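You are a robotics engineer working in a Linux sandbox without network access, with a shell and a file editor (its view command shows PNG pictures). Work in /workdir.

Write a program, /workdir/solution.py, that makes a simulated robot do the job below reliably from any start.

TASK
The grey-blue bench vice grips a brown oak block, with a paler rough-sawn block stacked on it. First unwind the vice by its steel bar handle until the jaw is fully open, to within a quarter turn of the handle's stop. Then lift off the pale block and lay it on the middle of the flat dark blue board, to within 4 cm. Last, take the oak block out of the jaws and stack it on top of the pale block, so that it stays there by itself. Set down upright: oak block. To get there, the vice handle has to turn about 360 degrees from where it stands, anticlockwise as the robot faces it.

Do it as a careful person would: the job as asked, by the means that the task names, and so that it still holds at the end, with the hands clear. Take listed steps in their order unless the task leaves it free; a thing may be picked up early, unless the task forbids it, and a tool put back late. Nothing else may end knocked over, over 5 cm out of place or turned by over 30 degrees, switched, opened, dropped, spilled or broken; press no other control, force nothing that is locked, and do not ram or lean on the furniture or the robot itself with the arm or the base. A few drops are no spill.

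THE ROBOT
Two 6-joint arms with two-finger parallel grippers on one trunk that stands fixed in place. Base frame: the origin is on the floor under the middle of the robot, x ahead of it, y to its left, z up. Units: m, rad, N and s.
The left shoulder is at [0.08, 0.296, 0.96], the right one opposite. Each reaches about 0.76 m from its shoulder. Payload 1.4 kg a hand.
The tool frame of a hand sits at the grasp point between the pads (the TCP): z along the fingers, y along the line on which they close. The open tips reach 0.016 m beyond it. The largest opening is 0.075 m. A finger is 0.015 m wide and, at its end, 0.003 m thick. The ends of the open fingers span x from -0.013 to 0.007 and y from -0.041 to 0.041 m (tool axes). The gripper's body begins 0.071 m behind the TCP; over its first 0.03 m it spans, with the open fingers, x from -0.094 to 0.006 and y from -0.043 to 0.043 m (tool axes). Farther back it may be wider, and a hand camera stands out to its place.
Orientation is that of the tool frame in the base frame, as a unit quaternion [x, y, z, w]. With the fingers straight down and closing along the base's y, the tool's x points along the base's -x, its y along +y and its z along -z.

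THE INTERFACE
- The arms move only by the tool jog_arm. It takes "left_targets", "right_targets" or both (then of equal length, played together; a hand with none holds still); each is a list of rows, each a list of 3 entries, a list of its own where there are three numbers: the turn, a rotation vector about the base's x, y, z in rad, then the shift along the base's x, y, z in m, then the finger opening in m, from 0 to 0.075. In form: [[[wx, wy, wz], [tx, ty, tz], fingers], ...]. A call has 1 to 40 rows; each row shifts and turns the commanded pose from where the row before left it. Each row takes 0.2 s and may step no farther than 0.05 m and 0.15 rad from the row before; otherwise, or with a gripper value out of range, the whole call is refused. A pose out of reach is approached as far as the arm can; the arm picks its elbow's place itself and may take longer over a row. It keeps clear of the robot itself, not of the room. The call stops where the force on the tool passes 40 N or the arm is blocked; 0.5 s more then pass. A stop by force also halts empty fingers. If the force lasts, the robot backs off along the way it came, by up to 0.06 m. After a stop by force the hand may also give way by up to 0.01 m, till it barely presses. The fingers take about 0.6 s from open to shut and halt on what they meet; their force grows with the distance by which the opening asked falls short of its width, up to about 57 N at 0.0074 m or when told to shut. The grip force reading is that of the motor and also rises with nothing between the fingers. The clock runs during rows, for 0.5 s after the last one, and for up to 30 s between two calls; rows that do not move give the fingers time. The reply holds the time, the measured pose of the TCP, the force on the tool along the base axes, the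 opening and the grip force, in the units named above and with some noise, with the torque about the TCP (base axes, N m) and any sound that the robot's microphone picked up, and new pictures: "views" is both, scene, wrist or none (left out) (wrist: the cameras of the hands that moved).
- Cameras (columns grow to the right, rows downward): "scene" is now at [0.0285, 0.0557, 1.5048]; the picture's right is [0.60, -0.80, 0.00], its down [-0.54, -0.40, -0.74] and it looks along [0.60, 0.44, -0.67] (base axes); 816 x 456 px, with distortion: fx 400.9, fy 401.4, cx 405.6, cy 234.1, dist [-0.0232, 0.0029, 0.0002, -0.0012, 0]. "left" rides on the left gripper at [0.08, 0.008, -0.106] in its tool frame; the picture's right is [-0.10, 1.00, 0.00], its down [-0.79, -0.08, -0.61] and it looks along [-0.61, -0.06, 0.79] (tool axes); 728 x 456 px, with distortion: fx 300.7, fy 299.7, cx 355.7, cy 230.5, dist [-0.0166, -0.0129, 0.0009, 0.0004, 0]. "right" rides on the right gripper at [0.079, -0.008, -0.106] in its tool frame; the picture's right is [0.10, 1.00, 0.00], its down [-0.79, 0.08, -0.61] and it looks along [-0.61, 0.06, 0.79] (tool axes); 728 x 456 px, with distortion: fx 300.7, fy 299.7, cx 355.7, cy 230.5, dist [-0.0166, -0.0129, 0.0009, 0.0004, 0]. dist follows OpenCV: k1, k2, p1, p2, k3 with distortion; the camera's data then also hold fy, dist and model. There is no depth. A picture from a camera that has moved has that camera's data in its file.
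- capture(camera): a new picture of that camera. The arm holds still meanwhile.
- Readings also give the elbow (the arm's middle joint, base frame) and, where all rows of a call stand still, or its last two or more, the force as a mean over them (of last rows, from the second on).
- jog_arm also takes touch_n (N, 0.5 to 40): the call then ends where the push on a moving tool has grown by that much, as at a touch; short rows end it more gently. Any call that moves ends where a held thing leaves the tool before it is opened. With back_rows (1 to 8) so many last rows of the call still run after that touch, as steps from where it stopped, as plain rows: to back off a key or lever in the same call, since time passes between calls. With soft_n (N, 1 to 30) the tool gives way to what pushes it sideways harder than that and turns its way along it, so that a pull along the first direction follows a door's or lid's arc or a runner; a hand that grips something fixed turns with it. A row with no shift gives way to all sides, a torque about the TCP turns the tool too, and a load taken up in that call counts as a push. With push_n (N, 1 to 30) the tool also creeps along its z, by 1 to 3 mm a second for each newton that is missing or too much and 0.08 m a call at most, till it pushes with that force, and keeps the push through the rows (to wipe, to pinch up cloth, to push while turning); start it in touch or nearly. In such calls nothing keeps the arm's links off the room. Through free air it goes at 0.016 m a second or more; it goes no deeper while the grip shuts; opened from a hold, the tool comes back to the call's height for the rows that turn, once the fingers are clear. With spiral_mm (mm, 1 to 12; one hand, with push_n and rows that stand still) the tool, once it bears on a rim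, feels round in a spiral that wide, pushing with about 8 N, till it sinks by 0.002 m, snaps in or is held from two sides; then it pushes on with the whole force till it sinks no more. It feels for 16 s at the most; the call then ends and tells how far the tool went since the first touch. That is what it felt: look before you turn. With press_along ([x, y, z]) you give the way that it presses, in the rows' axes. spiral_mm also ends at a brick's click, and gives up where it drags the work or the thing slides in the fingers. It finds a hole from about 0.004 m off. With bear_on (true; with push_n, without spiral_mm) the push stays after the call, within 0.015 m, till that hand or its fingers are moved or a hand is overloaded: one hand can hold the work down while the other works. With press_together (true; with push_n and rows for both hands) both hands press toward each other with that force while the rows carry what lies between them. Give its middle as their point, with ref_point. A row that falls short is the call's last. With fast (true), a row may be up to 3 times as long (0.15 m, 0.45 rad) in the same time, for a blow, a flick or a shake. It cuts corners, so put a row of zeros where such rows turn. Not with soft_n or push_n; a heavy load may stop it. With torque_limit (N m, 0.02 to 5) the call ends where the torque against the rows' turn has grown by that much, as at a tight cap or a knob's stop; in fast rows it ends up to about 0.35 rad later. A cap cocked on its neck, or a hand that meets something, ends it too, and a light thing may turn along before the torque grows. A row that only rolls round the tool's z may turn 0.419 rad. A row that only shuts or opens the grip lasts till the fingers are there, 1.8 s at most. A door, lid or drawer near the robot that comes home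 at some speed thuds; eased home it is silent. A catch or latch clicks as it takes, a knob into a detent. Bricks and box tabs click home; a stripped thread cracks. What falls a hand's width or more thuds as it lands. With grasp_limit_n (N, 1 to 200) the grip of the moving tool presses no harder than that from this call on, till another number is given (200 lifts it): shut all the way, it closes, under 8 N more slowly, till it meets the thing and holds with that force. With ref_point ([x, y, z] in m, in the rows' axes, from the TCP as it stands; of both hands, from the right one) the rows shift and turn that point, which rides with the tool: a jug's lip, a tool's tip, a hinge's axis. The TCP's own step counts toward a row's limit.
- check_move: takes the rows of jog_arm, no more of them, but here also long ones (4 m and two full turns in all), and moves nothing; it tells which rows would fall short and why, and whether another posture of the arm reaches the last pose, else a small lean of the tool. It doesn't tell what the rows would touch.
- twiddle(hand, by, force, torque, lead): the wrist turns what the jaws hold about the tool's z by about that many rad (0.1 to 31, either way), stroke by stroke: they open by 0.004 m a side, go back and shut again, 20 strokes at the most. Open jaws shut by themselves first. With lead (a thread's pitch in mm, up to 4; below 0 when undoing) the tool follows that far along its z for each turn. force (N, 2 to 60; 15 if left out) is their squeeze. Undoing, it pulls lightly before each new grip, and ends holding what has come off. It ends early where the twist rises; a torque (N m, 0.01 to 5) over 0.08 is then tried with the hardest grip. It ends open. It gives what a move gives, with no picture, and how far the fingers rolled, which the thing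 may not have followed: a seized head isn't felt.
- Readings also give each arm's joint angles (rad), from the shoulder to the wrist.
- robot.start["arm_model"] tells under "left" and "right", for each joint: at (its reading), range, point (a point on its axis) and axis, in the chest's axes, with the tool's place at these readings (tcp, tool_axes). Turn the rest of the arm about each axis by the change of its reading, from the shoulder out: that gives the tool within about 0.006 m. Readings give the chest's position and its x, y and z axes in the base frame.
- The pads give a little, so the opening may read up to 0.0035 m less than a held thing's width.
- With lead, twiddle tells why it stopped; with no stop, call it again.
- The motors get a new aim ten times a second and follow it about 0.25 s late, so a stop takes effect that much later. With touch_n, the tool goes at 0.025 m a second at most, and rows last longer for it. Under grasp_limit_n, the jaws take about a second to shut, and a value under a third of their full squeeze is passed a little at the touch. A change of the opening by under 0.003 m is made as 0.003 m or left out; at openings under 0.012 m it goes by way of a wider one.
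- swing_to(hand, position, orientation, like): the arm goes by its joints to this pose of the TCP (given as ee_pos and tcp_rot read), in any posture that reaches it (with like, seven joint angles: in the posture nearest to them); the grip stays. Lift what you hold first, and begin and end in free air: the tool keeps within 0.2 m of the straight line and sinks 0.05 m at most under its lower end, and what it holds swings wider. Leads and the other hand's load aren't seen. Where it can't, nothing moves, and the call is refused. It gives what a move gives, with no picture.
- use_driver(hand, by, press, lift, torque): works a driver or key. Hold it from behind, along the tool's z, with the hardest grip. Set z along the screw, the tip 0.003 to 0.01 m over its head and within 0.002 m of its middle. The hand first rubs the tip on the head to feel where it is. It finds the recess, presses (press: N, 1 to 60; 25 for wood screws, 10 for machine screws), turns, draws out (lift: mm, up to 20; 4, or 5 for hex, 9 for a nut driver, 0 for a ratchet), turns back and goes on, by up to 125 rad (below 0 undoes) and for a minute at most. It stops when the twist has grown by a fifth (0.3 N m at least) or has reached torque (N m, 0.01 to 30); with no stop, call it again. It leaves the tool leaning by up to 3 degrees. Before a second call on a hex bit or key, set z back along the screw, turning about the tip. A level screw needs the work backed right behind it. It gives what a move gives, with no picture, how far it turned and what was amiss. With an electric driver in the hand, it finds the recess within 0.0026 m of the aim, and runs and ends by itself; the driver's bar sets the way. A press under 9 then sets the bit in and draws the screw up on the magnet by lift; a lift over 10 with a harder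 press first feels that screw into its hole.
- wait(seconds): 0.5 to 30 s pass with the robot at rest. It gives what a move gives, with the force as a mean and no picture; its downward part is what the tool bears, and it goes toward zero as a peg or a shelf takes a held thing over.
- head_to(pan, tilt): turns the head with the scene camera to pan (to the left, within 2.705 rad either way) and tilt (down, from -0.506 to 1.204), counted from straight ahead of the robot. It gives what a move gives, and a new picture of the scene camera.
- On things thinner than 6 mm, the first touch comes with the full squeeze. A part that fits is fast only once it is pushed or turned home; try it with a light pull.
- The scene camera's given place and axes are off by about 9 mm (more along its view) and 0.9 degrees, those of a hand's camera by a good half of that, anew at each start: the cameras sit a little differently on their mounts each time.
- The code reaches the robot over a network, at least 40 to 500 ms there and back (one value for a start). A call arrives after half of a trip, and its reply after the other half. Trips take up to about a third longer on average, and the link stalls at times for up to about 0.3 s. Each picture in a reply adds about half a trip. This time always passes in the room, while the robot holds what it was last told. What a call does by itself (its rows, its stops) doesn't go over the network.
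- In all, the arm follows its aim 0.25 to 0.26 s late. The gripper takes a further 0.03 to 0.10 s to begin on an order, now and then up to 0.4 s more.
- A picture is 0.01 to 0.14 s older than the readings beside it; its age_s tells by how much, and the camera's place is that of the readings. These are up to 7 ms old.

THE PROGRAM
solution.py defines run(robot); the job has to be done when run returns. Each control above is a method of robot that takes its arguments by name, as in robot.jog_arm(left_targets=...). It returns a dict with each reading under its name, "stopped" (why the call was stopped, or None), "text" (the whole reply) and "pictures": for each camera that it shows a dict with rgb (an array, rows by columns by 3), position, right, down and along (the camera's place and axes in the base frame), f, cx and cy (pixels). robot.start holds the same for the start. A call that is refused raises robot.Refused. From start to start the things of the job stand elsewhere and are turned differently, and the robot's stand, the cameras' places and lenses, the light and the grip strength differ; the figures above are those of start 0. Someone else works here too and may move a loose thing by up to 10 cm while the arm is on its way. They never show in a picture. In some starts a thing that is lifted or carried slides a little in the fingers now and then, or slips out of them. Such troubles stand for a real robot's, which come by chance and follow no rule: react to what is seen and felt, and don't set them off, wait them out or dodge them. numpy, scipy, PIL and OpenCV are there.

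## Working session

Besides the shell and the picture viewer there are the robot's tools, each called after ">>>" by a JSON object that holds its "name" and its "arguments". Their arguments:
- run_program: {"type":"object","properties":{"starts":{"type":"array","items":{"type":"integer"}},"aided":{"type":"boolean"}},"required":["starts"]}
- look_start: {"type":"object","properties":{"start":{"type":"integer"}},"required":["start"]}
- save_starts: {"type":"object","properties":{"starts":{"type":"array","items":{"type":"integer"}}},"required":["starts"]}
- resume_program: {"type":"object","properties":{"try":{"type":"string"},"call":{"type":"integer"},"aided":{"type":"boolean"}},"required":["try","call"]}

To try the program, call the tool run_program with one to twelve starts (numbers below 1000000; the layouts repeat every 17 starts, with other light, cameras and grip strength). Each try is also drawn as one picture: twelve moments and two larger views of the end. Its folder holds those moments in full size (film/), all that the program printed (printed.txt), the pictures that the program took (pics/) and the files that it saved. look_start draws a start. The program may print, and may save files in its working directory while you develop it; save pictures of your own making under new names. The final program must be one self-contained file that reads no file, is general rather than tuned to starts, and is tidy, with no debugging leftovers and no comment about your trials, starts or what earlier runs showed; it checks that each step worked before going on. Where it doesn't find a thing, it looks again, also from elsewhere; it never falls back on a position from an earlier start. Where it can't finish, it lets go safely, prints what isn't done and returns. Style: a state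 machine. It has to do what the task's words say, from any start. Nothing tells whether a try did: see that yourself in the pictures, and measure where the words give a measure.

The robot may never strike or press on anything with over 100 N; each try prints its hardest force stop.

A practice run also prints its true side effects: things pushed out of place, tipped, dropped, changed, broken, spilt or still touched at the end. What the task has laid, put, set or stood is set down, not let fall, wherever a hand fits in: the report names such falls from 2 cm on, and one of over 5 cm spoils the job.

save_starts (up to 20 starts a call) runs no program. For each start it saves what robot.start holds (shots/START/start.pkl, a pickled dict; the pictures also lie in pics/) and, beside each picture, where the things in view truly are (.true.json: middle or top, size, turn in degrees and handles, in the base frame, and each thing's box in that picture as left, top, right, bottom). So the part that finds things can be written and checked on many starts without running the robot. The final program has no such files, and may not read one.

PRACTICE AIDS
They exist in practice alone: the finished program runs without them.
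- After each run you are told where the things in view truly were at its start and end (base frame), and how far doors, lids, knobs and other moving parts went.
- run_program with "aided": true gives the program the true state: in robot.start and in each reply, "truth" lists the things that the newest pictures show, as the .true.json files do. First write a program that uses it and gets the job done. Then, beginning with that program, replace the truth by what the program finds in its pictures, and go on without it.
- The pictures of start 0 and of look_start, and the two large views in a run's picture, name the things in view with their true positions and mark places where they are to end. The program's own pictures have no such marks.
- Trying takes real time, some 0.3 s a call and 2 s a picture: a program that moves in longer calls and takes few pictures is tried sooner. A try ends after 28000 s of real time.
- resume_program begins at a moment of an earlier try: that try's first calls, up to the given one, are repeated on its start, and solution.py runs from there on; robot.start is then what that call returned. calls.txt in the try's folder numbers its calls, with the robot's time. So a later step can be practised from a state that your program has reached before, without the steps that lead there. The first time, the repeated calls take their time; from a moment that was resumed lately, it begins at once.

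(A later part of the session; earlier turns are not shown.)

```bash
cd /workdir; cat src/6_plan.py src/7_job.py
```

```text
# ---------------------------------------------------------------- planning grips and ways

AMPLE = 0.02
LIFT = 0.03
PULL_OUT = 0.028


def arm_balls(arm, tools, width):
    """Centres and radii of the spheres of the hand, and of those of the links, at these tool poses."""
    hand, frames = hand_balls(width), forward(arm.side, arm.joints(tools)[0])[1]
    links = np.concatenate([apply(frame, balls[:, :3]) for frame, balls in zip(frames, LINK_BALLS)], -2)
    return (apply(tools, hand[:, :3]), hand[:, 3]), (links, np.concatenate(LINK_BALLS)[:, 3])


def ease(arm, tools, width, obstacles, leeway=0.0):
    """The lesser (m, up to AMPLE) of the arm's spare reach and its gap to the obstacles at each tool pose.

    The nearer to the fingertips, the better the hand's place is known, and the more a gap counts.
    """
    result = np.minimum(arm.joints(tools)[1] + leeway, AMPLE)
    within = np.flatnonzero(result > 0)
    counts = np.interp(hand_balls(width)[:, 2], (-0.1, -0.05, -0.005), (1.0, 2.0, 4.0))
    for some in np.array_split(within, 1 + len(within) // 2000):
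        (hand, hand_radii), (links, link_radii) = arm_balls(arm, tools[some], width)
        room, middles = (gaps(links, obstacles) - link_radii).min(1), hand.mean(1)
        for solid in obstacles:
            near = solid.distance(middles) < 0.17
            room[near] = np.minimum(room[near], ((solid.distance(hand[near]) - hand_radii) * counts).min(1))
        result[some] = np.minimum(result[some], room)
    return result


def free_way(arm, goal, obstacles):
    """Poses that take the empty hand to the goal by its joints, round the obstacles."""
    ends = np.array([arm.joints(arm.aim)[0], arm.joints(goal)[0]])

    def curves(bends, count):
        t = np.linspace(0, 1, count)[:, None]
        bow = 6.75 * t * (1 - t) * ((1 - t) * bends[:, None, :6] + t * bends[:, None, 6:])
        return np.clip(ends[0] + t * (ends[1] - ends[0]) + bow, JOINT_LOW, JOINT_HIGH)

    def judge(bends, count=28):
        tools = arm.at_joints(curves(bends, count))
        (hand, hand_radii), (links, link_radii) = arm_balls(arm, tools, arm.opening)
        centres = np.concatenate([hand, links], -2)
        room = gaps(centres, obstacles) - np.r_[hand_radii, link_radii]
        wanted = np.minimum(0.04, np.min([room[:, [k]] + 0.25 * np.linalg.norm(centres - centres[:, [k]], axis=-1)
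                                          for k in (0, -1)], 0))
        lack = np.maximum(wanted - room, 0).max(-1)
        length = np.linalg.norm(np.diff(centres, axis=1), axis=-1).sum(1).mean(-1)
        return lack.max(1), 30 * lack.max(1) + 30 * lack.mean(1) + length + 0.05 * np.linalg.norm(bends, axis=1)

    random, crowd = np.random.default_rng(0), np.zeros((1, 12))
    for size in (0.4, 0.3, 0.2, 0.15, 0.1, 0.1, 0.05, 0.05) if judge(crowd)[0][0] > 0.004 else ():
        children = crowd[random.integers(len(crowd), size=60)]
        crowd = np.concatenate([crowd, children + size * random.normal(size=(60, 12)) * random.random((60, 1))])
        crowd = crowd[np.argsort(judge(crowd)[1])[:6]]
    if judge(crowd[:1], 80)[0][0] > 0.03:
        raise Trouble(f"there is no free way for the {arm.side} arm")
    tools = arm.at_joints(curves(crowd[:1], 200)[0])
    return paced(tools, 0.035, 0.13)


def paced(poses, step, turn):
    """Poses along a finely sampled way, at most about a step or a turn apart and closer near its ends."""
    cost = np.maximum(np.linalg.norm(np.diff(place_of(poses), axis=0), axis=1) / step,
                      np.linalg.norm(spin_between(poses[:-1], poses[1:]), axis=1) / turn)
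    run = np.r_[0.0, np.cumsum(cost)]
    t = np.linspace(0, 1, 3 + int(1.25 * run[-1]))[1:]
    return poses[np.minimum(np.searchsorted(run, run[-1] * (t - 0.25 * np.sin(2 * np.pi * t) / (2 * np.pi))), len(cost))]


@dataclass
class Grips:
    """Tool poses in a block's frame, the poses from which the hand comes to them, and how poorly they hold."""
    tools: np.ndarray
    standoffs: np.ndarray
    costs: np.ndarray


def end_grips(name):
    """Grips across a block's width from its -x end, nearer or farther from its middle, flat or steep."""
    heights = {"pale": (0.004, 0.011), "oak": (0.004, 0.018)}[name]
    depths = {"pale": (0.0, 0.025, 0.045, 0.056, 0.064, 0.072), "oak": (0.0, 0.03, 0.053, 0.065)}[name]
    depth, height, pitch = grid(depths, heights, rad(np.r_[0:50:5, 50:81:10])).T
    tools = pose(np.c_[-depth, 0 * depth, height], pointing(0.0, pitch))
    hand = hand_balls(OPEN)
    fits = (SHAPES[name].distance(apply(tools, hand[:, :3])) - hand[:, 3]).min(1) > 0.008
    backs = tools[:, None] @ pose(grid([0.0], [0.0], -np.arange(0.05, 0.15, 0.005)))
    clear = SHAPES[name].distance(apply(backs, [(0.007, 0, 0.016)])[..., 0, :]) > 0.028
    costs = WEIGHTS[name] * (0.03 * depth + 0.2 * np.maximum(depth - 0.055, 0)) + 0.1 * height + 0.004 * abs(pitch - 0.8)
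    return Grips(tools[fits], backs[np.arange(len(tools)), clear.argmax(1)][fits], costs[fits])


GRIPS = {name: end_grips(name) for name in WEIGHTS}


def access(arm, world, name, places, rise=LIFT):
    """The ease of taking or leaving a block at each of these places with each of its grips."""
    grips, obstacles = GRIPS[name], world.obstacles(name)
    tools, standoffs = places[:, None] @ grips.tools, places[:, None] @ grips.standoffs
    stages = ((tools, 0.0), (shifted(tools, rise * UP), 0.003), (standoffs, 0.02),
              (shifted(tools, place_of(standoffs - tools) / 2), 0.015))
    result = np.minimum(np.min([arm.joints(stage)[1] + leeway for stage, leeway in stages], 0), AMPLE)
    for stage, leeway in stages:
        left = result > 0
        result[left] = np.minimum(result[left], ease(arm, stage[left], OPEN, obstacles, leeway))
    return result


def worth(eases):
    """What an ease is worth: 0 when it is ample, ever less as it shrinks, and -1 when it is gone."""
    return np.where(eases > 0.001, 0.4 * AMPLE * (1 - (AMPLE + 0.002) / (np.abs(eases) + 0.002)), -1.0)


def both_ways(places):
    return np.concatenate([places, places @ flat((0, 0, 0), np.pi)])


def either_way(worths):
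    """For places listed both ways round, the better worth of each pair."""
    return np.tile(worths.reshape(2, -1).max(0), 2)


def goals(world, name, purpose):
    """Places for a block on the board, on the pale block or aside, and what each falls short of the ideal."""
    height = SHAPES[name].half[2]
    if purpose == "lay":
        yaw, short = grid(rad(np.arange(0, 180, 6)), (0.0, 0.01, -0.01, 0.02, -0.02, 0.027, -0.027)).T
        middle = place_of(world.places["board"]) + (SHAPES["board"].half[2] + height) * UP
        places, costs = flat(middle, yaw) @ pose(np.outer(short, (1, 0, 0))), 0.3 * np.abs(short)
    elif purpose == "stack":
        skew, short = grid(rad([0, 6, -6, 12, -12]), (0.0, 0.01, -0.01, 0.02, -0.02, 0.03, -0.03)).T
        seats = flat(np.outer(short, (1, 0, 0)) + (SHAPES["pale"].half[2] + height) * UP, skew)
        places, costs = world.places["pale"] @ seats, 0.25 * np.abs(short) + 0.02 * np.abs(skew)
    else:
        depths = (-0.04, -0.02, 0.0, 0.02, 0.05, 0.09, 0.13, 0.18)
        u, v, yaw = grid(depths, np.arange(-0.21, 0.33, 0.03), rad(np.arange(0, 180, 15))).T
        places = flat(np.c_[u, v, 0 * u + height], yaw)
        places = world.vice @ places[apply(places, outline(name))[..., 0].min(1) > BENCH_EDGE - 0.012]
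        corners = apply(places, outline(name))
        room = np.minimum(gaps(corners, world.solids(name, "board") + moved(OFF_LIMITS, world.vice)),
                          gaps(corners, [world.solid("board")]) + 0.015).min(1)
        travel = np.linalg.norm(place_of(places - world.places[name]), axis=1)
        places, costs = places[room > 0.025], (0.1 * np.maximum(0.07 - room, 0) + 0.01 * travel)[room > 0.025]
    return both_ways(places), np.tile(costs, 2)


@dataclass
class Move:
    """An arm takes a block from start to goal with one of its grips; held is the tool's pose in the block's frame."""
    name: str
    arm: Arm
    start: np.ndarray
    grip: int
    goal: np.ndarray
    purpose: str

    def __post_init__(self):
        self.held, self.standoff = GRIPS[self.name].tools[self.grip], GRIPS[self.name].standoffs[self.grip]
        self.approach = np.linalg.norm(place_of(self.standoff - self.held))


def starts(world, name):
    """Where a block is to be gripped, and how high it must rise; from the jaws it is first drawn part way out."""
    if not world.in_jaws(name):
        return both_ways(world.places[name][None]), LIFT
    middle = world.vice @ shifted(SEATS[name], (-jaw_travel(world.turned) / 2, 0, 0))
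    return both_ways(middle[None]) @ pose((-PULL_OUT, 0, 0)), 0.055


def best_moves(world, arms, name, places):
    """For each of these places the worth of the best move of a block there, and its arm, start and grip."""
    froms, rise = starts(world, name)
    table = []
    for arm in arms:
        taking = worth(access(arm, world, name, froms, rise)) - GRIPS[name].costs
        leaving = worth(access(arm, world, name, places)) if taking.max() > -0.5 else np.full((len(places), 1), -1.0)
        table.append(taking[None] + leaving[:, None])
    table = np.stack(table, 1)
    choice = np.unravel_index(table.reshape(len(places), -1).argmax(1), table.shape[1:])
    return table.max((1, 2, 3)), [(arms[a], froms[s], g) for a, s, g in zip(*choice)]


def stacking_worth(world, arms, places):
    """How well the oak block could be stacked on the pale block, were that at each of these places."""
    seats = places @ pose((0, 0, SHAPES["pale"].half[2] + SHAPES["oak"].half[2]))
    later = World(world.vice)
    later.turned, later.places = world.turned, {name: world.places[name] for name in ("oak", "board")}
    shifts = (0.0, 0.015, -0.015, 0.03, -0.03)
    worths = [best_moves(later, arms, "oak", seats @ pose((shift, 0, 0)))[0] - 0.25 * abs(shift) for shift in shifts]
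    return np.maximum(either_way(np.max(worths, 0)), -0.15)


def onward_worth(world, arm, name, spots, places, costs):
    """For each spot the worth of the arm's best move of a block from there to one of the places."""
    leaving = (worth(access(arm, world, name, places)) - costs[:, None]).max(0)
    if leaving.max() < -0.5:
        return np.full(len(spots), -1.0)
    return either_way((worth(access(arm, world, name, spots)) - GRIPS[name].costs + leaving).max(1))


def priced_goals(world, arms, name, purpose):
    places, costs = goals(world, name, purpose)
    if purpose == "lay":
        costs = costs - stacking_worth(world, arms, places)
    return places, costs - costs.min()


def plan_move(world, arms, name, purpose):
    """The next move of a block toward its goal: straight there, or to a spot on the bench for a better grip."""
    places, costs = priced_goals(world, arms, name, purpose)
    worths, choices = best_moves(world, arms, name, places)
    options = list(zip(worths - costs, choices, places, [purpose] * len(places)))
    if purpose != "aside" and (worths - costs).max() < -0.01:
        spots, crowding = goals(world, name, "aside")
        worths, choices = best_moves(world, arms, name, spots)
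        onward = np.max([onward_worth(world, arm, name, spots, places, costs) for arm in arms], 0)
        on_bench = world.places[name][2, 3] < world.vice[2, 3] + SHAPES[name].half[2] + 0.03
        onward = onward if on_bench else np.maximum(onward, -0.2)
        options += zip(worths - crowding + onward - 0.005, choices, spots, ["aside"] * len(spots))
    best, best_worth = None, -0.5
    for merit, (arm, start, grip), goal, aim in sorted(options, key=lambda option: -option[0])[:25]:
        if merit > best_worth:
            move = Move(name, arm, start, grip, goal, aim)
            merit += carrying_way(world, move, shifted(start, LIFT * UP))[0] / 2
            if merit > best_worth + 0.001:
                best, best_worth = move, merit
    return best


def new_goal(world, arms, move):
    """Give a block that is in the hand the best goal that its grip allows, or else a spot aside."""
    for purpose in (move.purpose, "aside"):
        places, costs = priced_goals(world, arms, move.name, purpose)
        worths = worth(access(move.arm, world, move.name, places)[:, move.grip]) - costs
        if worths.max() > -0.5:
            move.goal, move.purpose = places[worths.argmax()], purpose
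            return
    raise Trouble(f"there is no place within reach for the {move.name} block")


def carrying_way(world, move, start):
    """The worth of the best way, low and clear of things, for a held block to just over its goal, and its corners."""
    hover, obstacles = shifted(move.goal, LIFT * UP), world.obstacles(move.name)
    back = -unit((start @ move.held)[:3, 2] * (1, 1, 0))
    best_worth, best = -2.0, None
    for rise, draw, share in product((0.0, 0.02, 0.04, 0.06), (0.0, 0.04, 0.08, 0.12), (0.0, 0.35, 0.7, 1.0)):
        out = shifted(start, rise * UP + draw * back)
        over = nudged(out, share * step_between(out, hover) * (1, 1, 0, 1, 1, 1))
        over[2, 3] = max(over[2, 3], hover[2, 3])
        blocks = polyline([start, out, over, hover], 0.015, 0.08)
        away = np.min([np.linalg.norm(place_of(blocks - end), axis=1) for end in (start, hover)], 0)
        room = gaps(apply(blocks, outline(move.name)), obstacles).min(1) + np.maximum(0.02 - 0.15 * away, 0)
        easy = np.minimum(ease(move.arm, blocks @ move.held, BLOCK_WIDTH, obstacles, 0.008), 0.75 * room).min()
        merit = worth(easy) - 0.04 * rise - 0.01 * draw - 0.001 * share
        if merit > best_worth:
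            best_worth, best = merit, [start, out, over, hover]
    return best_worth, best


# ---------------------------------------------------------------- the job

EXPECTED_TURN, LEAST_TURN = rad(360), rad(300)
WRIST_ROLL = rad(105)
SUPPORTS = {"lay": "board", "stack": "pale"}
MOST_STEPS, MOST_TROUBLES = 70, 10


class State(Enum):
    SURVEY = auto()
    UNWIND = auto()
    ASSESS = auto()
    PICK = auto()
    CARRY = auto()
    PLACE = auto()
    RECOVER = auto()
    GIVE_UP = auto()
    END = auto()


class Job:
    """The state machine. Each state checks its own result and names the next state, or raises Trouble."""

    def __init__(self, robot):
        self.link = Link(robot)
        self.arms = [Arm(self.link, side) for side in ARM_BASE]
        self.world = self.turner = self.move = self.busy = self.doubted = None
        self.torque = 1.0
        self.undone = ["unwind the vice", "lay the pale block on the board", "stack the oak block on it"]
        self.troubles = []

    def run(self):
        state = State.SURVEY
        for step in range(MOST_STEPS + 1):
            if step == MOST_STEPS or len(self.troubles) >= MOST_TROUBLES:
                state = State.GIVE_UP
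            state = self.step(state)
            if state is State.END:
                break

    def step(self, state):
        try:
            return getattr(self, state.name.lower())()
        except Trouble as trouble:
            self.troubles.append(str(trouble))
            print(f"{state.name.lower()}: {trouble}")
            return State.RECOVER if self.world else State.GIVE_UP

    # ------------------------------------------------------------ states

    def survey(self):
        """Find the vice, take the arms out of the view and look at the bench."""
        pictures = self.link.readings["pictures"]
        for side in ARM_BASE:
            self.link.find_fingers(side, pictures[side])
        vice = find_vice(self.link.view("scene", pictures["scene"]))
        for pan in (0.0, 0.7, -0.7, 0.3):
            if vice is None:
                vice = find_vice(self.look(pan, 0.75))
        if vice is None:
            raise Trouble("the vice is not to be seen")
        self.world = World(vice)
        self.turner = max(self.arms, key=self.stroke_ease)
        self.share_bias((BENCH_HEIGHT - vice[2, 3]) * UP)
        self.park()
        view = self.face_bench()
        self.world.refit_vice(view)
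        self.share_bias((BENCH_HEIGHT - self.world.vice[2, 3]) * UP)
        self.world.locate(view, "board")
        return State.UNWIND

    def unwind(self):
        """One stroke of the handle by its hub; strokes follow each other until the stop is felt."""
        world, arm = self.world, self.turner
        self.travel(arm, self.hub_grip(self.first_roll(), 0.05))
        self.take_bearings(arm)
        roll, self.busy = self.first_roll(), arm
        arm.move(self.hub_grip(roll, 0.03))
        arm.settle()
        self.grip(arm, self.hub_grip(roll), HUB_WIDTH)
        before = self.roll_of(arm)
        rolls = np.linspace(roll, -WRIST_ROLL, 2 + int((roll + WRIST_ROLL) / 0.1))[1:]
        stopped = arm.follow([self.hub_grip(to, jaw_travel(roll - to)) for to in rolls], torque_limit=self.torque)
        world.turned += before - self.roll_of(arm)
        self.let_go(0.05)
        if stopped is None and world.turned < 1.5 * EXPECTED_TURN:
            return State.UNWIND
        if stopped is None or "torque" not in stopped:
            raise Trouble(f"the handle's stop was not felt: {stopped}")
        if world.turned < LEAST_TURN:
            self.torque = min(self.torque + 0.5, 2.0)
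            raise Trouble(f"the handle stuck after {np.degrees(world.turned):.0f} degrees")
        world.unwound = True
        return State.ASSESS

    def assess(self):
        """With the hands out of the view, see where everything is and choose the next move."""
        world = self.world
        self.park()
        view = self.link.view("scene")
        world.see_bar(view, pose(), rad(np.arange(-45, 46, 5)))
        if world.turned < LEAST_TURN:
            world.unwound = False
            return State.UNWIND
        self.undone = self.undone[-2:]
        for name in ("board", "oak", "pale"):
            self.find(name, view)
        laid = world.rests_on("pale", "board") and np.linalg.norm(world.offset("pale", "board")[:2]) < 0.03
        stacked = world.rests_on("oak", "pale")
        self.undone = ["lay the pale block on the board"] * (not laid) + ["stack the oak block on it"] * (not stacked)
        if not self.undone:
            print("The vice is open, the pale block lies on the board and the oak block stands on it.")
            return State.END
        name, purpose = ("oak", "stack") if laid else ("oak", "aside") if stacked else ("pale", "lay")
        self.move = plan_move(world, self.arms, name, purpose)
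        if self.move is None:
            raise Trouble(f"no grip on the {name} block gets it to its place")
        return State.PICK

    def pick(self):
        """Go to the block, see that it is still there, grip it and lift it."""
        world, move, arm = self.world, self.move, self.move.arm
        self.travel(arm, move.start @ move.standoff)
        self.take_bearings(arm, move.name)
        self.busy = arm
        place = min(both_ways(world.places[move.name][None]), key=lambda way: np.abs(way - move.start).sum())
        depth = pose((place_of(inverse(place) @ move.start)[0], 0, 0))
        arm.move(place @ depth @ move.standoff)
        arm.settle()
        self.grip(arm, place @ depth @ move.held, BLOCK_WIDTH)
        if depth[0, 3] < -0.008:
            place = self.draw_out(arm, place)
        move.held = inverse(place) @ arm.tool
        arm.load_point = place_of(inverse(move.held))
        del world.places[move.name]
        arm.hold(4, weight=WEIGHTS[move.name])
        arm.move(shifted(arm.aim, LIFT * UP), 0.006)
        arm.settle(0.005)
        self.check_held()
        return State.CARRY

    def carry(self):
        """Take the block to just over its goal; if what it is to rest on has been moved, follow that."""
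        world, move, arm = self.world, self.move, self.move.arm
        merit, corners = carrying_way(world, move, arm.aim @ inverse(move.held))
        if merit < -0.5:
            raise Trouble(f"there is no free way for the {move.name} block")
        arm.run(paced(polyline([arm.aim, *(corner @ move.held for corner in corners)], 0.002, 0.01), 0.016, 0.07))
        arm.settle()
        self.check_held()
        self.link.view(arm.side)
        view = self.link.view("scene")
        self.see_held(view)
        support = SUPPORTS.get(move.purpose)
        seen = world.search(view, support) if support else None
        if seen is not None and apart(seen, world.places[support]) > 0.015:
            world.places[support] = seen
            new_goal(world, self.arms, move)
            return State.CARRY
        return State.PLACE

    def place(self):
        """Line the block up over its goal, set it down, see that it is there and let go."""
        world, move, arm = self.world, self.move, self.move.arm
        tolerance = {"stack": (0.015, 0.006), "lay": (0.012, 0.012), "aside": (0.1, 0.1)}[move.purpose]
        for last in (False, False, True):
            arm.move(shifted(move.goal, LIFT * UP) @ move.held, 0.008)
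            arm.settle()
            self.check_held()
            arm.move(move.goal @ move.held, 0.005)
            self.set_down(arm)
            self.link.view(arm.side)
            self.see_held(self.link.view("scene"), resting=True)
            miss = place_of(inverse(move.goal) @ world.places[move.name])
            if last or (np.abs(miss[:2]) < tolerance).all():
                break
            arm.hold(4, weight=WEIGHTS[move.name])
            arm.move(shifted(arm.aim, 0.02 * UP), 0.006)
        self.let_go(move.approach)
        return State.ASSESS

    def recover(self):
        self.free_hand()
        return State.ASSESS if self.world.unwound else State.UNWIND

    def give_up(self):
        for action in (self.free_hand, self.free_hand, self.park) if self.world else ():
            try:
                action()
            except Trouble as trouble:
                print(f"give_up: {trouble}")
        print("Not done: " + "; ".join(self.undone) + ".")
        return State.END

    # ------------------------------------------------------------ looking

    def look(self, pan, tilt):
        reply = self.link.call("head_to", pan=float(pan), tilt=float(np.clip(tilt, 0.0, 1.2)))
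        return self.link.view("scene", reply["pictures"]["scene"])

    def face_bench(self, aside=0.0):
        way = apply(self.world.vice, [(0.1, 0.1 + aside, 0.03)])[0] - (0.0, 0.0, 1.5)
        return self.look(np.arctan2(way[1], way[0]), np.arctan2(-way[2], np.hypot(way[0], way[1])))

    def find(self, name, view):
        if self.world.locate(view, name):
            return
        found = any(self.world.locate(self.face_bench(aside), name) for aside in (0.25, -0.25))
        self.face_bench()
        if not found:
            raise Trouble(f"the {name} piece is not to be seen")

    def share_bias(self, shift):
        """Most of the bias comes from the head's camera, and so holds for an arm that has not measured its own."""
        for arm in self.arms:
            if not arm.sighted:
                arm.rebias(np.r_[shift, 0.0, 0.0, 0.0])

    def take_bearings(self, arm, name=None):
        """Learn from the hand's camera where the hand is among the things, and exactly so beside its target."""
        world, view, read = self.world, self.link.view(arm.side), self.link.tool(arm.side)
        motion = read @ inverse(arm.tool)
        spread = np.repeat([0.012, 0.05], 3)
        whole = fit(view, moved(world.solids(), motion), place_of(read), spread, blurs=(10, 5, 2), tries=12)
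        if whole.found < 0.35:
            raise Trouble(f"the {arm.side} hand's camera does not show what is expected")
        motion = whole.motion @ motion
        if name:
            motion = self.see_target(view, motion, name) @ motion
        else:
            world.see_bar(view, motion, rad(np.arange(-40, 41, 2)))
        arm.rebias(step_between(inverse(motion) @ read, read))
        arm.sighted = True
        self.share_bias(arm.bias[:3])

    def see_target(self, view, motion, name):
        """The small motion that fits a block to the hand's picture. A doubt is left to the head's camera to settle."""
        last, others = self.world.places[name], moved(self.world.solids(name), motion)
        look = lambda spread, **search: best_fit(view, [SHAPES[name]], [motion @ last], spread, others, **search)
        place, near = look((0.004, 0.004, 0.003, 0.015, 0.015, 0.03), tries=4)
        other, far = look((0.035, 0.035, 0.003, 0.015, 0.015, 0.2), blurs=(12, 6, 2), tries=8)
        doubtful = near.found < 0.62 or (far.found > near.found + 0.08 and apart(place, other) > 0.015)
        if doubtful and (self.doubted is None or apart(self.doubted, last) > 0.01):
            self.doubted = last
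            raise Trouble(f"the {name} block is not where it was")
        return near.motion if near.found > 0.55 else pose()

    def see_held(self, view, resting=False):
        """Measure how the block lies in the hand."""
        world, move = self.world, self.move
        guess = move.arm.tool @ inverse(move.held)
        spread = (0.01, 0.01, 0.006, 0.04, 0.04, 0.05)
        if resting:
            guess, spread = flat((*place_of(guess)[:2], move.goal[2, 3]), heading(guess)), (0.008, 0.008, 0.002, 0.02, 0.02, 0.04)
        place, best = best_fit(view, [SHAPES[move.name]], [guess], spread, world.solids(move.name), tries=4)
        world.places[move.name] = place if best.plausible else guess
        move.held = inverse(world.places[move.name]) @ move.arm.tool

    # ------------------------------------------------------------ moving

    def travel(self, arm, goal):
        others = [solid for other in self.arms if other is not arm for solid in arm_solids(other.side, other.tool)]
        arm.come_to()
        arm.trim = np.zeros(6)
        arm.run(free_way(arm, goal, self.world.obstacles() + others))

    def park(self):
        for arm in self.arms:
            if np.abs(arm.joints(arm.aim)[0] - PARKED[arm.side]).max() > 0.15:
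                self.travel(arm, arm.at_joints(PARKED[arm.side]))

    def hub_grip(self, roll, back=0.0):
        return self.world.hub() @ pose((-0.007 - back, 0, 0), pointing(0.0, 0.0, roll)) @ pose((0.005, 0, 0))

    def first_roll(self):
        """The roll at which the bar lies between the fingers, with as much as can be of the wrist's range ahead."""
        return WRIST_ROLL - (WRIST_ROLL - np.pi / 2 + self.world.slant) % np.pi

    def roll_of(self, arm):
        turn = turn_of(inverse(self.hub_grip(0.0)) @ arm.tool)
        return np.arctan2(turn[1, 0], turn[0, 0])

    def stroke_ease(self, arm):
        rolls = np.linspace(-WRIST_ROLL, WRIST_ROLL, 9)
        return arm.joints(np.array([self.hub_grip(roll, back) for roll in rolls for back in (0.0, 0.03)]))[1].min()

    def grip(self, arm, tool, width):
        arm.move(tool, 0.01)
        if not arm.settle():
            arm.relax()
        arm.hold(opening=0.0)
        if not arm.grips(width):
            raise Trouble(f"the fingers closed to {arm.width:.3f} m, not to {width:.3f} m")

    def draw_out(self, arm, place):
        """Slide the block part way out of the jaws and grip it nearer to its middle; returns where it then is."""
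        held = inverse(place) @ arm.tool
        arm.move(self.move.start @ held, 0.006)
        arm.settle()
        place = flat((*place_of(arm.tool @ inverse(held))[:2], place[2, 3]), heading(self.move.start))
        self.world.places[self.move.name] = place
        arm.relax()
        arm.hold(opening=OPEN)
        self.grip(arm, self.move.start @ self.move.held, BLOCK_WIDTH)
        return place

    def check_held(self):
        if not self.move.arm.grips(BLOCK_WIDTH):
            raise Trouble(f"the {self.move.name} block has left the hand")

    def set_down(self, arm, tries=5):
        """Hand the weight over to what is below, and press lightly until the hand sinks no farther."""
        arm.hold(5, weight=0.0)
        for _ in range(tries):
            height = arm.tool[2, 3]
            arm.move(shifted(arm.aim, -0.008 * UP), 0.004)
            if height - arm.tool[2, 3] < 0.003:
                return
        raise Trouble("nothing bears the block")

    def let_go(self, back):
        """Take the strain out of the working arm, open its fingers and draw them straight back."""
        arm = self.busy
        arm.weight = 0.0
        arm.relax()
        arm.hold(opening=OPEN)
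        arm.come_to()
        stopped = arm.follow(line(arm.aim, arm.aim @ pose((0, 0, -back)), 0.01))
        if stopped and stopped != "out of reach":
            raise Trouble(f"the {arm.side} hand does not come free: {stopped}")
        self.busy = None

    def free_hand(self):
        """Set down whatever the working hand still holds, and take the hand back."""
        arm = self.busy
        if arm is not None:
            if arm.weight and arm.grips(BLOCK_WIDTH):
                self.set_down(arm, 25)
            self.let_go(self.move.approach if self.world.unwound else 0.05)


def run(robot):
    Job(robot).run()
```

```bash
cd /workdir; cat src/3_vision.py src/4_world.py
```

```text
# ---------------------------------------------------------------- seeing: models of the things are fitted to pictures

def ramp(value, zero, one):
    return np.clip((value - zero) / (one - zero), 0.0, 1.0)


COLOURS = ("blue", "navy", "oak", "pale", "wood", "steel", "black")
WAYS = 12


def edge_distances(image, clear):
    """How far (px) each pixel lies from a faint and from a strong edge, for each way that edges may face."""
    y, x = np.mgrid[-6:7, -6:7]
    sizes = []
    for angle in np.pi * np.arange(WAYS) / WAYS:
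        across, along = x * np.cos(angle) + y * np.sin(angle), y * np.cos(angle) - x * np.sin(angle)
        kernel = across * np.exp(-across ** 2 / 2 - along ** 2 / 14)
        sizes.append(cv2.magnitude(*cv2.split(cv2.filter2D(image, -1, kernel / kernel[across > 0].sum()))))
    top, facing = np.max(sizes, 0), np.pi * np.argmax(sizes, 0) / WAYS
    at, step = np.dstack(np.indices(top.shape)[::-1]), np.dstack([np.cos(facing), np.sin(facing)])
    beside = [cv2.remap(top, (at + sign * step).astype(np.float32), None, cv2.INTER_LINEAR) for sign in (1, -1)]
    crest = top * (top >= np.maximum(*beside)) * clear
    return [[cv2.distanceTransform(((crest < least) | (size < 0.85 * top)).astype(np.uint8), cv2.DIST_L2, 3)
             for size in sizes] for least in (0.04, 0.12)]


class View:
    """A picture, its camera and the parts of the robot (convex, by their corners) that hide things in it."""

    def __init__(self, picture, screens=(), correction=pose()):
        axes = np.column_stack([picture["right"], picture["down"], picture["along"]])
        self.frame = correction @ pose(picture["position"], Rotation.from_matrix(axes).as_matrix())
        self.focal = np.array([picture["f"], picture.get("fy", picture["f"])])
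        self.centre = np.array([picture["cx"], picture["cy"]])
        self.dist = np.asarray(picture.get("dist", np.zeros(5)), float)
        self.size = np.array(picture["rgb"].shape[1::-1])
        log = np.log(picture["rgb"].astype(np.float32) + 8.0)
        light, blue = log.mean(2), cv2.GaussianBlur(log[..., 2] - log[..., 0], (0, 0), 0.8)
        wood = (blue < np.median(blue)) & (light > np.median(light))
        self.image = np.dstack([light - np.median(light[wood]), blue - np.median(blue[wood])])
        self.layers = {}
        clear = np.ones(self.size[::-1], np.uint8)
        for corners in screens:
            corners = corners[self.ahead(corners)]
            if len(corners) > 2:
                cv2.fillConvexPoly(clear, cv2.convexHull(np.rint(self.pixels(corners)).astype(np.int32)), 0)
        wooden = (self.image[..., 1] < 0.2) & (self.image[..., 0] > -0.8)
        self.clear = np.pad((clear | cv2.erode(wooden.astype(np.uint8), np.ones((7, 7))))[4:-4, 4:-4], 4)

    @property
    def eye(self):
        return place_of(self.frame)

    def pixels(self, points):
        local = (points - self.eye) @ turn_of(self.frame)
        depth = np.maximum(local[..., 2], 1e-3)
        x, y = np.clip(local[..., 0] / depth, -1.7, 1.7), np.clip(local[..., 1] / depth, -1.3, 1.3)
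        k1, k2, p1, p2, k3 = self.dist
        r = x * x + y * y
        gain = 1 + r * (k1 + r * (k2 + r * k3))
        bent = [x * gain + 2 * p1 * x * y + p2 * (r + 2 * x * x), y * gain + p1 * (r + 2 * y * y) + 2 * p2 * x * y]
        return np.stack(bent, -1) * self.focal + self.centre

    def ahead(self, points):
        return (points - self.eye) @ self.frame[:3, 2] > 0.01

    def shows(self, points):
        return self.ahead(points) & (self.clear.ravel()[self.index(points)] > 0)

    def hidden(self, points, hulls):
        """Which points lie behind or within one of the convex hulls."""
        out = np.zeros(len(points), bool)
        for planes in hulls:
            start = planes[:, :3] @ self.eye + planes[:, 3]
            rate = (points - self.eye) @ planes[:, :3].T
            cross = -start / np.where(np.abs(rate) < 1e-9, 1e-9, rate)
            enter = np.where(rate < 0, cross, 0.0).max(1, initial=0.0)
            out |= enter < np.where(rate >= 0, cross, 1.0).min(1, initial=1.0)
        return out

    @cached_property
    def distances(self):
        return np.array(edge_distances(self.image, self.clear))

    @cached_property
    def likeness(self):
        light, blue = cv2.GaussianBlur(self.image, (0, 0), 1.0).transpose(2, 0, 1)
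        wood = ramp(blue, 0.35, 0.2)
        return [ramp(blue, 0.25, 0.55), ramp(blue, 0.3, 0.55) * ramp(light, -0.3, -0.6),
                wood * (0.5 + 0.5 * ramp(blue, 0.0, -0.15)),
                wood * ramp(blue, -0.3, -0.1) * (0.6 + 0.4 * ramp(light, -0.1, 0.25)), wood,
                ramp(blue, 0.1, 0.3), ramp(light, -0.4, -0.8) * ramp(blue, 0.1, 0.3)]

    def layer(self, blur):
        """At this blur, for each pixel: its nearness to edges facing each way, and its likeness to each colour."""
        if blur not in self.layers:
            near = np.maximum(1 - self.distances / (2.0 * blur + 1.0), 0).mean(0)
            edges = np.array([plane - 0.5 * cv2.blur(plane, (41, 41)) for plane in near])
            colours = np.array([cv2.GaussianBlur(plane, (0, 0), 0.6 * blur) for plane in self.likeness])
            edges[:, self.clear == 0], colours[:, self.clear == 0] = 0.1, 0.3
            self.layers[blur] = edges.reshape(WAYS, -1), colours.reshape(len(COLOURS), -1)
        return self.layers[blur]

    def index(self, points):
        at = np.clip(np.rint(self.pixels(points)), 0, self.size - 1).astype(int)
        return at[..., 1] * self.size[0] + at[..., 0]


def solid_edges(solid, eye):
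    """The edges of a solid that can show from the eye, as pairs of ends in its own frame."""
    eye, half, edges = apply(inverse(solid.frame), [eye])[0], solid.half, []
    if solid.wire:
        return list(zip(solid.wire, solid.wire[1:]))
    if solid.rod:
        toward = np.arctan2(eye[2], eye[1])
        graze = np.arccos(min(1.0, half[1] / np.hypot(eye[1], eye[2])))
        rim = lambda x, angle: np.array([x, half[1] * np.cos(angle), half[1] * np.sin(angle)])
        edges += [(rim(-half[0], angle), rim(half[0], angle)) for angle in (toward - graze, toward + graze)]
        for x in (-half[0], half[0]):
            arc = np.linspace(-np.pi, np.pi, 11) if eye[0] / x > 1 else np.linspace(-graze, graze, 6)
            edges += [(rim(x, toward + a), rim(x, toward + b)) for a, b in zip(arc, arc[1:])]
        return edges
    axes = np.eye(3)
    for along, first, second in product(range(3), (1, -1), (1, -1)):
        normals = np.array([first * axes[(along + 1) % 3], second * axes[(along + 2) % 3]])
        middle = normals.sum(0) * (half - solid.bevel)
        sight = unit((eye - middle) * (1 - axes[along]))
        facing = normals @ sight > 0.0
        if facing.any():
            outward = unit(normals.sum(0) if facing.all() else np.cross(axes[along], sight))
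            middle = middle + solid.bevel * outward * np.sign(outward @ normals.sum(0))
            reach = axes[along] * (half[along] - solid.bevel)
            edges.append((middle - reach, middle + reach))
    return edges


def edge_points(solid, view):
    """Points along those edges, closer on short ones so that these have their say, and the edges' directions."""
    points, ways = [np.zeros((0, 3))], [np.zeros((0, 3))]
    for ends in solid_edges(solid, view.eye):
        start, end = apply(solid.frame, ends)
        length = np.linalg.norm(end - start) * view.focal[0] / np.linalg.norm((start + end) / 2 - view.eye)
        count = int(np.clip(round(min(length / 2, 2 * np.sqrt(length))), 1, 50))
        points.append(start + (np.arange(count)[:, None] + 0.5) / count * (end - start))
        ways.append(np.tile(unit(end - start), (count, 1)))
    return np.concatenate(points), np.concatenate(ways)


def solid_faces(solid, eye):
    """Points on the faces of a solid that can show from the eye, in its own frame."""
    eye, half = apply(inverse(solid.frame), [eye])[0], solid.half
    if solid.wire:
        return 0.7 * np.array(solid.wire) + 0.3 * np.mean(solid.wire, 0)
    if solid.rod:
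        return np.linspace(-0.8, 0.8, 2 + int(half[0] / 0.008))[:, None] * half * (1, 0, 0)
    ticks = [np.linspace(-1, 1, 2 + min(8, int(size / 0.012))) * (size - 0.005) for size in half]
    points = [np.zeros((0, 3))]
    for axis, sign in product(range(3), (1, -1)):
        if sign * eye[axis] - half[axis] > 0.15 * np.linalg.norm(eye):
            points.append(np.array(list(product(*[[sign * half[k]] if k == axis else ticks[k] for k in range(3)]))))
    return np.concatenate(points)


class Template:
    """What some solids show in a view: points on their edges, and coloured points on their faces."""

    def __init__(self, view, solids, others=(), anywhere=False):
        self.view = view
        points, ways, spots, colours = [], [], [], []
        for solid in solids:
            hulls = [other.planes(-0.0015) for other in [*solids, *others] if other is not solid]
            shown = lambda at: (anywhere | view.shows(at)) & ~view.hidden(at, hulls)
            edge, way = edge_points(solid, view)
            face = apply(solid.frame, solid_faces(solid, view.eye))
            keep = shown(edge)
            points.append(edge[keep])
            ways.append(way[keep])
            spots.append(face[shown(face)])
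            colours.append(np.full(len(spots[-1]), COLOURS.index(solid.colour)))
        points, ways = np.concatenate(points), np.concatenate(ways)
        along = view.pixels(points + 0.001 * ways) - view.pixels(points)
        full = 0.001 * view.focal[0] / np.linalg.norm(points - view.eye, axis=1)
        broadside = np.linalg.norm(along, axis=1) > 0.25 * full
        self.points, self.along = points[broadside], unit(along[broadside])
        self.across = self.along[:, ::-1] * (1, -1)
        self.facing = np.rint(np.arctan2(self.across[:, 1], self.across[:, 0]) * WAYS / np.pi).astype(int) % WAYS
        self.spots, self.colours = np.concatenate(spots), np.concatenate(colours)

    @property
    def scant(self):
        return len(self.points) < 12 or len(self.spots) < 2

    def score(self, motions, blur, most=160):
        """How well the picture agrees (0 to 1) with the solids after each of these motions."""
        some = slice(None, None, 1 + len(self.points) // most)
        edge = self.view.layer(blur)[0][self.facing[some], self.view.index(apply(motions, self.points[some]))]
        return 0.7 * edge.mean(-1) + 0.3 * self.colour(motions, blur, most // 2)

    def colour(self, motions, blur, most):
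        few = slice(None, None, 1 + len(self.spots) // most)
        return self.view.layer(blur)[1][self.colours[few], self.view.index(apply(motions, self.spots[few]))].mean(-1)

    def offsets(self, reach):
        """For each edge point, how far across (px) the picture's edge lies, and how distinct that is."""
        steps = np.arange(-reach - 1, reach + 1.01, 0.5)
        grid = (self.view.pixels(self.points)[:, None, None] + steps[:, None, None] * self.across[:, None, None]
                + np.linspace(-3, 3, 5)[:, None] * self.along[:, None, None]).astype(np.float32)
        grid = grid.reshape(len(self.points), -1, 2)
        strip = cv2.remap(self.view.image, grid, None, cv2.INTER_LINEAR, borderMode=cv2.BORDER_REPLICATE)
        profile = strip.reshape(len(self.points), len(steps), 5, 2).mean(2)
        jump, steps = np.linalg.norm(profile[:, 3:] - profile[:, :-3], axis=-1), (steps[3:] + steps[:-3]) / 2
        peaks = (jump[:, 1:-1] >= jump[:, :-2]) & (jump[:, 1:-1] > jump[:, 2:])
        merit = peaks * jump[:, 1:-1] / (jump[:, 1:-1] + 0.15) * np.exp(-(steps[1:-1] / reach) ** 2)
        rows, best = np.arange(len(jump)), merit.argmax(1) + 1
        before, top, after = jump[rows, best - 1], jump[rows, best], jump[rows, best + 1]
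        offset = steps[best] + 0.25 * (before - after) / np.minimum(before - 2 * top + after, -1e-6)
        return np.clip(offset, -reach, reach), peaks.any(1) * ramp(top, 0.025, 0.12)


@dataclass
class Fit:
    """The motion that brings a model onto a picture, and how well its edges and its colours agree there."""
    motion: np.ndarray
    found: float = 0.0
    colour: float = 0.0
    edges: int = 0

    @property
    def merit(self):
        return self.found ** 2 * (0.3 + 0.7 * self.colour) * self.edges / (self.edges + 15)

    @property
    def plausible(self):
        return self.found > 0.55 and self.colour > 0.3 and self.edges >= 20


def roughly_align(template, pivot, spread, blurs, tries):
    """Motions within the spread (6 x 6, shift then turn) that suit the picture, from crowds that evolve apart."""
    random, crowds = np.random.default_rng(0), np.arange(tries)[:, None]
    states = 1.2 * random.normal(size=(tries, 800, 6))
    states[0, 0] = 0.0
    for blur in np.repeat(blurs, 5):
        motions = twist(states.reshape(-1, 6) @ spread.T, pivot)
        merit = template.score(motions, blur).reshape(tries, -1) - 0.003 * (states ** 2).sum(-1)
        elite = states[crowds, np.argsort(-merit)[:, :25]]
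        parent, first, second = elite[crowds, random.integers(25, size=(3, tries, 200))]
        share, noise = random.random((2, tries, 200, 1)), 0.03 * blur * random.normal(size=parent.shape)
        states = np.concatenate([elite, parent + 0.7 * share[0] * (first - second) + share[1] * noise], 1)
    return states[:, 0]


def polish(view, solids, pivot, spread, others, state):
    """Draw the solids' edges onto those of the picture, from a motion that is nearly right."""
    for reach in (4.0, 3.0, 2.5, 2.0, 2.0):
        motion = twist(spread @ state, pivot)
        template = Template(view, moved(solids, motion), others)
        if template.scant:
            return Fit(pose())
        offset, weight = template.offsets(reach)
        varied = twist((state + 0.01 * np.eye(6)) @ spread.T, pivot) @ inverse(motion)
        change = view.pixels(apply(varied, template.points)) - view.pixels(template.points)
        slope, step = (change * template.across).sum(-1).T / 0.01, np.zeros(6)
        for _ in range(6):
            trust = 0.5 * weight / (1 + ((offset - slope @ step) / (0.3 * reach)) ** 2) ** 2
            step = np.linalg.solve(slope.T * trust @ slope + np.eye(6), slope.T * trust @ offset - state)
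        state = state + step
    found = float(np.mean(weight * (np.abs(offset - slope @ step) < 1.2)))
    return Fit(twist(spread @ state, pivot), found, float(template.colour(pose(), 1, 400)), len(offset))


def fit(view, solids, pivot, spread, others=(), blurs=(4, 2, 1), tries=1):
    """Fit solids to a view as one rigid body that may shift, and turn about the pivot, by about spread."""
    spread, template = np.diag(spread) if np.ndim(spread) == 1 else spread, Template(view, solids, others)
    if template.scant:
        return Fit(pose())
    states = roughly_align(template, pivot, spread, blurs, tries)
    return max((polish(view, solids, pivot, spread, others, state) for state in states), key=lambda entry: entry.merit)


def likely_places(view, solids, spots, yaws, count, spacing):
    """The level poses, among these spots and headings, at which the solids look most like the picture."""
    spots = spots[view.shows(spots)]
    if not len(spots):
        return []
    tiles = np.unique(np.floor(spots[:, :2] / 0.35), axis=0, return_inverse=True)[1].ravel()
    ranked = []
    for tile, yaw in product(range(tiles.max() + 1), yaws):
        near = spots[tiles == tile]
        template = Template(view, moved(solids, flat(near.mean(0), yaw)), anywhere=True)
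        scores = template.score(pose(near - near.mean(0)), 3, 120)
        ranked += [(scores[k], flat(near[k], yaw)) for k in np.argsort(-scores)[:12]]
    best = []
    for _, place in sorted(ranked, key=lambda entry: -entry[0]):
        alike = (np.linalg.norm(place_of(place - other)) < spacing
                 and abs(np.cos(heading(place) - heading(other))) > 0.93 for other in best)
        if len(best) < count and not any(alike):
            best.append(place)
    return best


def best_fit(view, solids, guesses, spread, others=(), **search):
    """Fit solids, given about their own origin, from each guessed pose: the best pose and its fit."""
    fits = [(guess, fit(view, moved(solids, guess), place_of(guess), spread, others, **search)) for guess in guesses]
    guess, best = max(fits, key=lambda entry: entry[1].merit, default=(pose(), Fit(pose())))
    return best.motion @ guess, best


def grid(*ticks):
    return np.stack(np.meshgrid(*ticks, indexing="ij"), -1).reshape(-1, len(ticks))


# ---------------------------------------------------------------- what is known of the bench

def level(T):
    return flat(place_of(T), heading(T))


def apart(first, second):
    """How far (m) the ends of a block are from where they were, whichever way round it is taken."""
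    ends = np.array([(0.08, 0, 0), (-0.08, 0, 0)])
    return min(np.linalg.norm(apply(first, ends) - apply(second, sign * ends), axis=1).max() for sign in (1, -1))


def tilt(T):
    return np.arccos(np.clip(T[2, 2], -1, 1))


def outline(name):
    return grid(np.linspace(-1, 1, 9), (-1, 1), (-1, 1)) * SHAPES[name].half


def gaps(points, solids):
    return np.min([solid.distance(points) for solid in solids], 0)


def find_vice(view):
    """The vice's frame, from a picture of it with both blocks in their seats, or None."""
    solids = vice_body(0.0) + [SHAPES[name].moved(seat) for name, seat in SEATS.items()]
    spots = grid(np.arange(0.3, 1.05, 0.012), np.arange(-0.7, 0.7, 0.012), [BENCH_HEIGHT])
    blueness = view.layer(4)[1][COLOURS.index("blue"), view.index(spots + 0.05 * UP)]
    guesses = likely_places(view, solids, spots[blueness > 0.15], rad(np.arange(-90, 91, 15)), 14, 0.07)
    vice, best = best_fit(view, solids, guesses, (0.02, 0.02, 0.015, 0.01, 0.01, 0.1))
    return level(vice) if best.merit > 0.33 else None


class World:
    """The vice, how far it is unwound, and where the loose things were last seen."""

    def __init__(self, vice):
        self.vice, self.turned, self.first_slant, self.unwound = vice, 0.0, 0.0, False
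        self.places = {name: vice @ seat for name, seat in SEATS.items()}

    @property
    def slant(self):
        return self.first_slant + self.turned

    def solid(self, name):
        return SHAPES[name].moved(self.places[name])

    def body(self):
        return moved(vice_body(self.turned), self.vice)

    def handle(self):
        return moved(vice_handle(self.turned, self.slant), self.vice)

    def solids(self, *without):
        return self.body() + self.handle() + [self.solid(name) for name in self.places if name not in without]

    def obstacles(self, *without):
        return self.solids(*without) + moved([BENCH, *OFF_LIMITS], self.vice) + list(TRUNK)

    def hub(self):
        return self.vice @ pose((-BAR_OUT - jaw_travel(self.turned), 0, SCREW_HEIGHT))

    def offset(self, name, support):
        return place_of(inverse(self.places[support]) @ self.places[name])

    def rests_on(self, name, support):
        offset, half = self.offset(name, support), SHAPES[support].half
        return (np.abs(offset[:2]) < half[:2]).all() and abs(offset[2] - half[2] - SHAPES[name].half[2]) < 0.012

    def in_jaws(self, name):
        offset = place_of(inverse(self.vice @ SEATS["oak"]) @ self.places[name])
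        return name == "oak" and (np.abs(offset) < (0.05, 0.015, 0.015)).all()

    def supports(self, name):
        under = {"board": [], "pale": ["board", "oak"], "oak": ["board", "pale"]}[name]
        return [self.solid(other) for other in under if other in self.places] + self.body()

    def resting(self, name, spots):
        """Where the thing's middle would be if it rested at these spots on whatever is there."""
        spots = np.c_[spots[:, :2], np.full(len(spots), self.vice[2, 3])]
        for solid in self.supports(name):
            over = (np.abs(apply(inverse(solid.frame), spots)[:, :2]) < solid.half[:2]).all(1)
            spots[over, 2] = np.maximum(spots[over, 2], solid.frame[2, 3] + solid.half[2])
        return spots + SHAPES[name].half[2] * UP

    def refit_vice(self, view):
        """Fit the vice, its blocks and the bench's edge again, and measure the bar's slant."""
        edge = box((BENCH_EDGE, 0.6), (-0.5, 0.5), (-0.04, 0.0), "wood").moved(self.vice)
        solids = self.body() + [self.solid(name) for name in SEATS] + [edge]
        result = fit(view, solids, place_of(self.vice), (0.012, 0.012, 0.012, 0.012, 0.012, 0.03), self.handle())
        self.vice = level(result.motion @ self.vice)
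        self.places.update({name: self.vice @ seat for name, seat in SEATS.items()})
        self.see_bar(view, pose(), rad(np.arange(-90, 90, 10)))

    def see_bar(self, view, motion, errors):
        """Note by which of these angles the bar stands farther round than was thought."""
        body, handle = moved(self.body(), motion), moved(self.handle()[1:], motion)
        hub = motion @ self.hub()
        turns = hub @ pose(rotation=about(0, -errors)) @ inverse(hub)
        scores = [Template(view, moved(handle, turn), body, anywhere=True).score(pose(), 2) for turn in turns]
        if self.turned:
            self.turned += errors[np.argmax(scores)]
        else:
            self.first_slant += errors[np.argmax(scores)]

    def sight(self, view, name, guesses):
        spread = (0.01, 0.01, 0.002, 0.02, 0.02, 0.08)
        place, best = best_fit(view, [SHAPES[name]], guesses, spread, self.solids(name), tries=3)
        seated = name in SEATS and apart(place, self.vice @ SEATS[name]) < 0.008
        return self.vice @ SEATS[name] if seated else level(place), best

    def search(self, view, name):
        """The thing's place, where it last was or else anywhere on the strip of bench, or None."""
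        last, here = self.sight(view, name, [self.places[name]] if name in self.places else [])
        if here.found > 0.78 and here.merit > 0.3:
            return last
        spots = apply(self.vice, grid(*[np.arange(low, high, 0.01) for low, high in STRIP], [0.0]))
        guesses = likely_places(view, [SHAPES[name]], self.resting(name, spots), rad(np.arange(0, 180, 10)), 12, 0.025)
        guesses = [guess for guess in guesses if gaps(apply(guess, outline(name)), self.supports(name)).min() > -0.01]
        other, there = self.sight(view, name, guesses)
        if there.merit > max(0.28, here.merit + 0.05):
            return other
        return last if here.plausible else None

    def locate(self, view, name):
        """Look for a thing and note its place; tells whether it was found."""
        place = self.search(view, name)
        if place is not None:
            self.places[name] = place
        return place is not None
```

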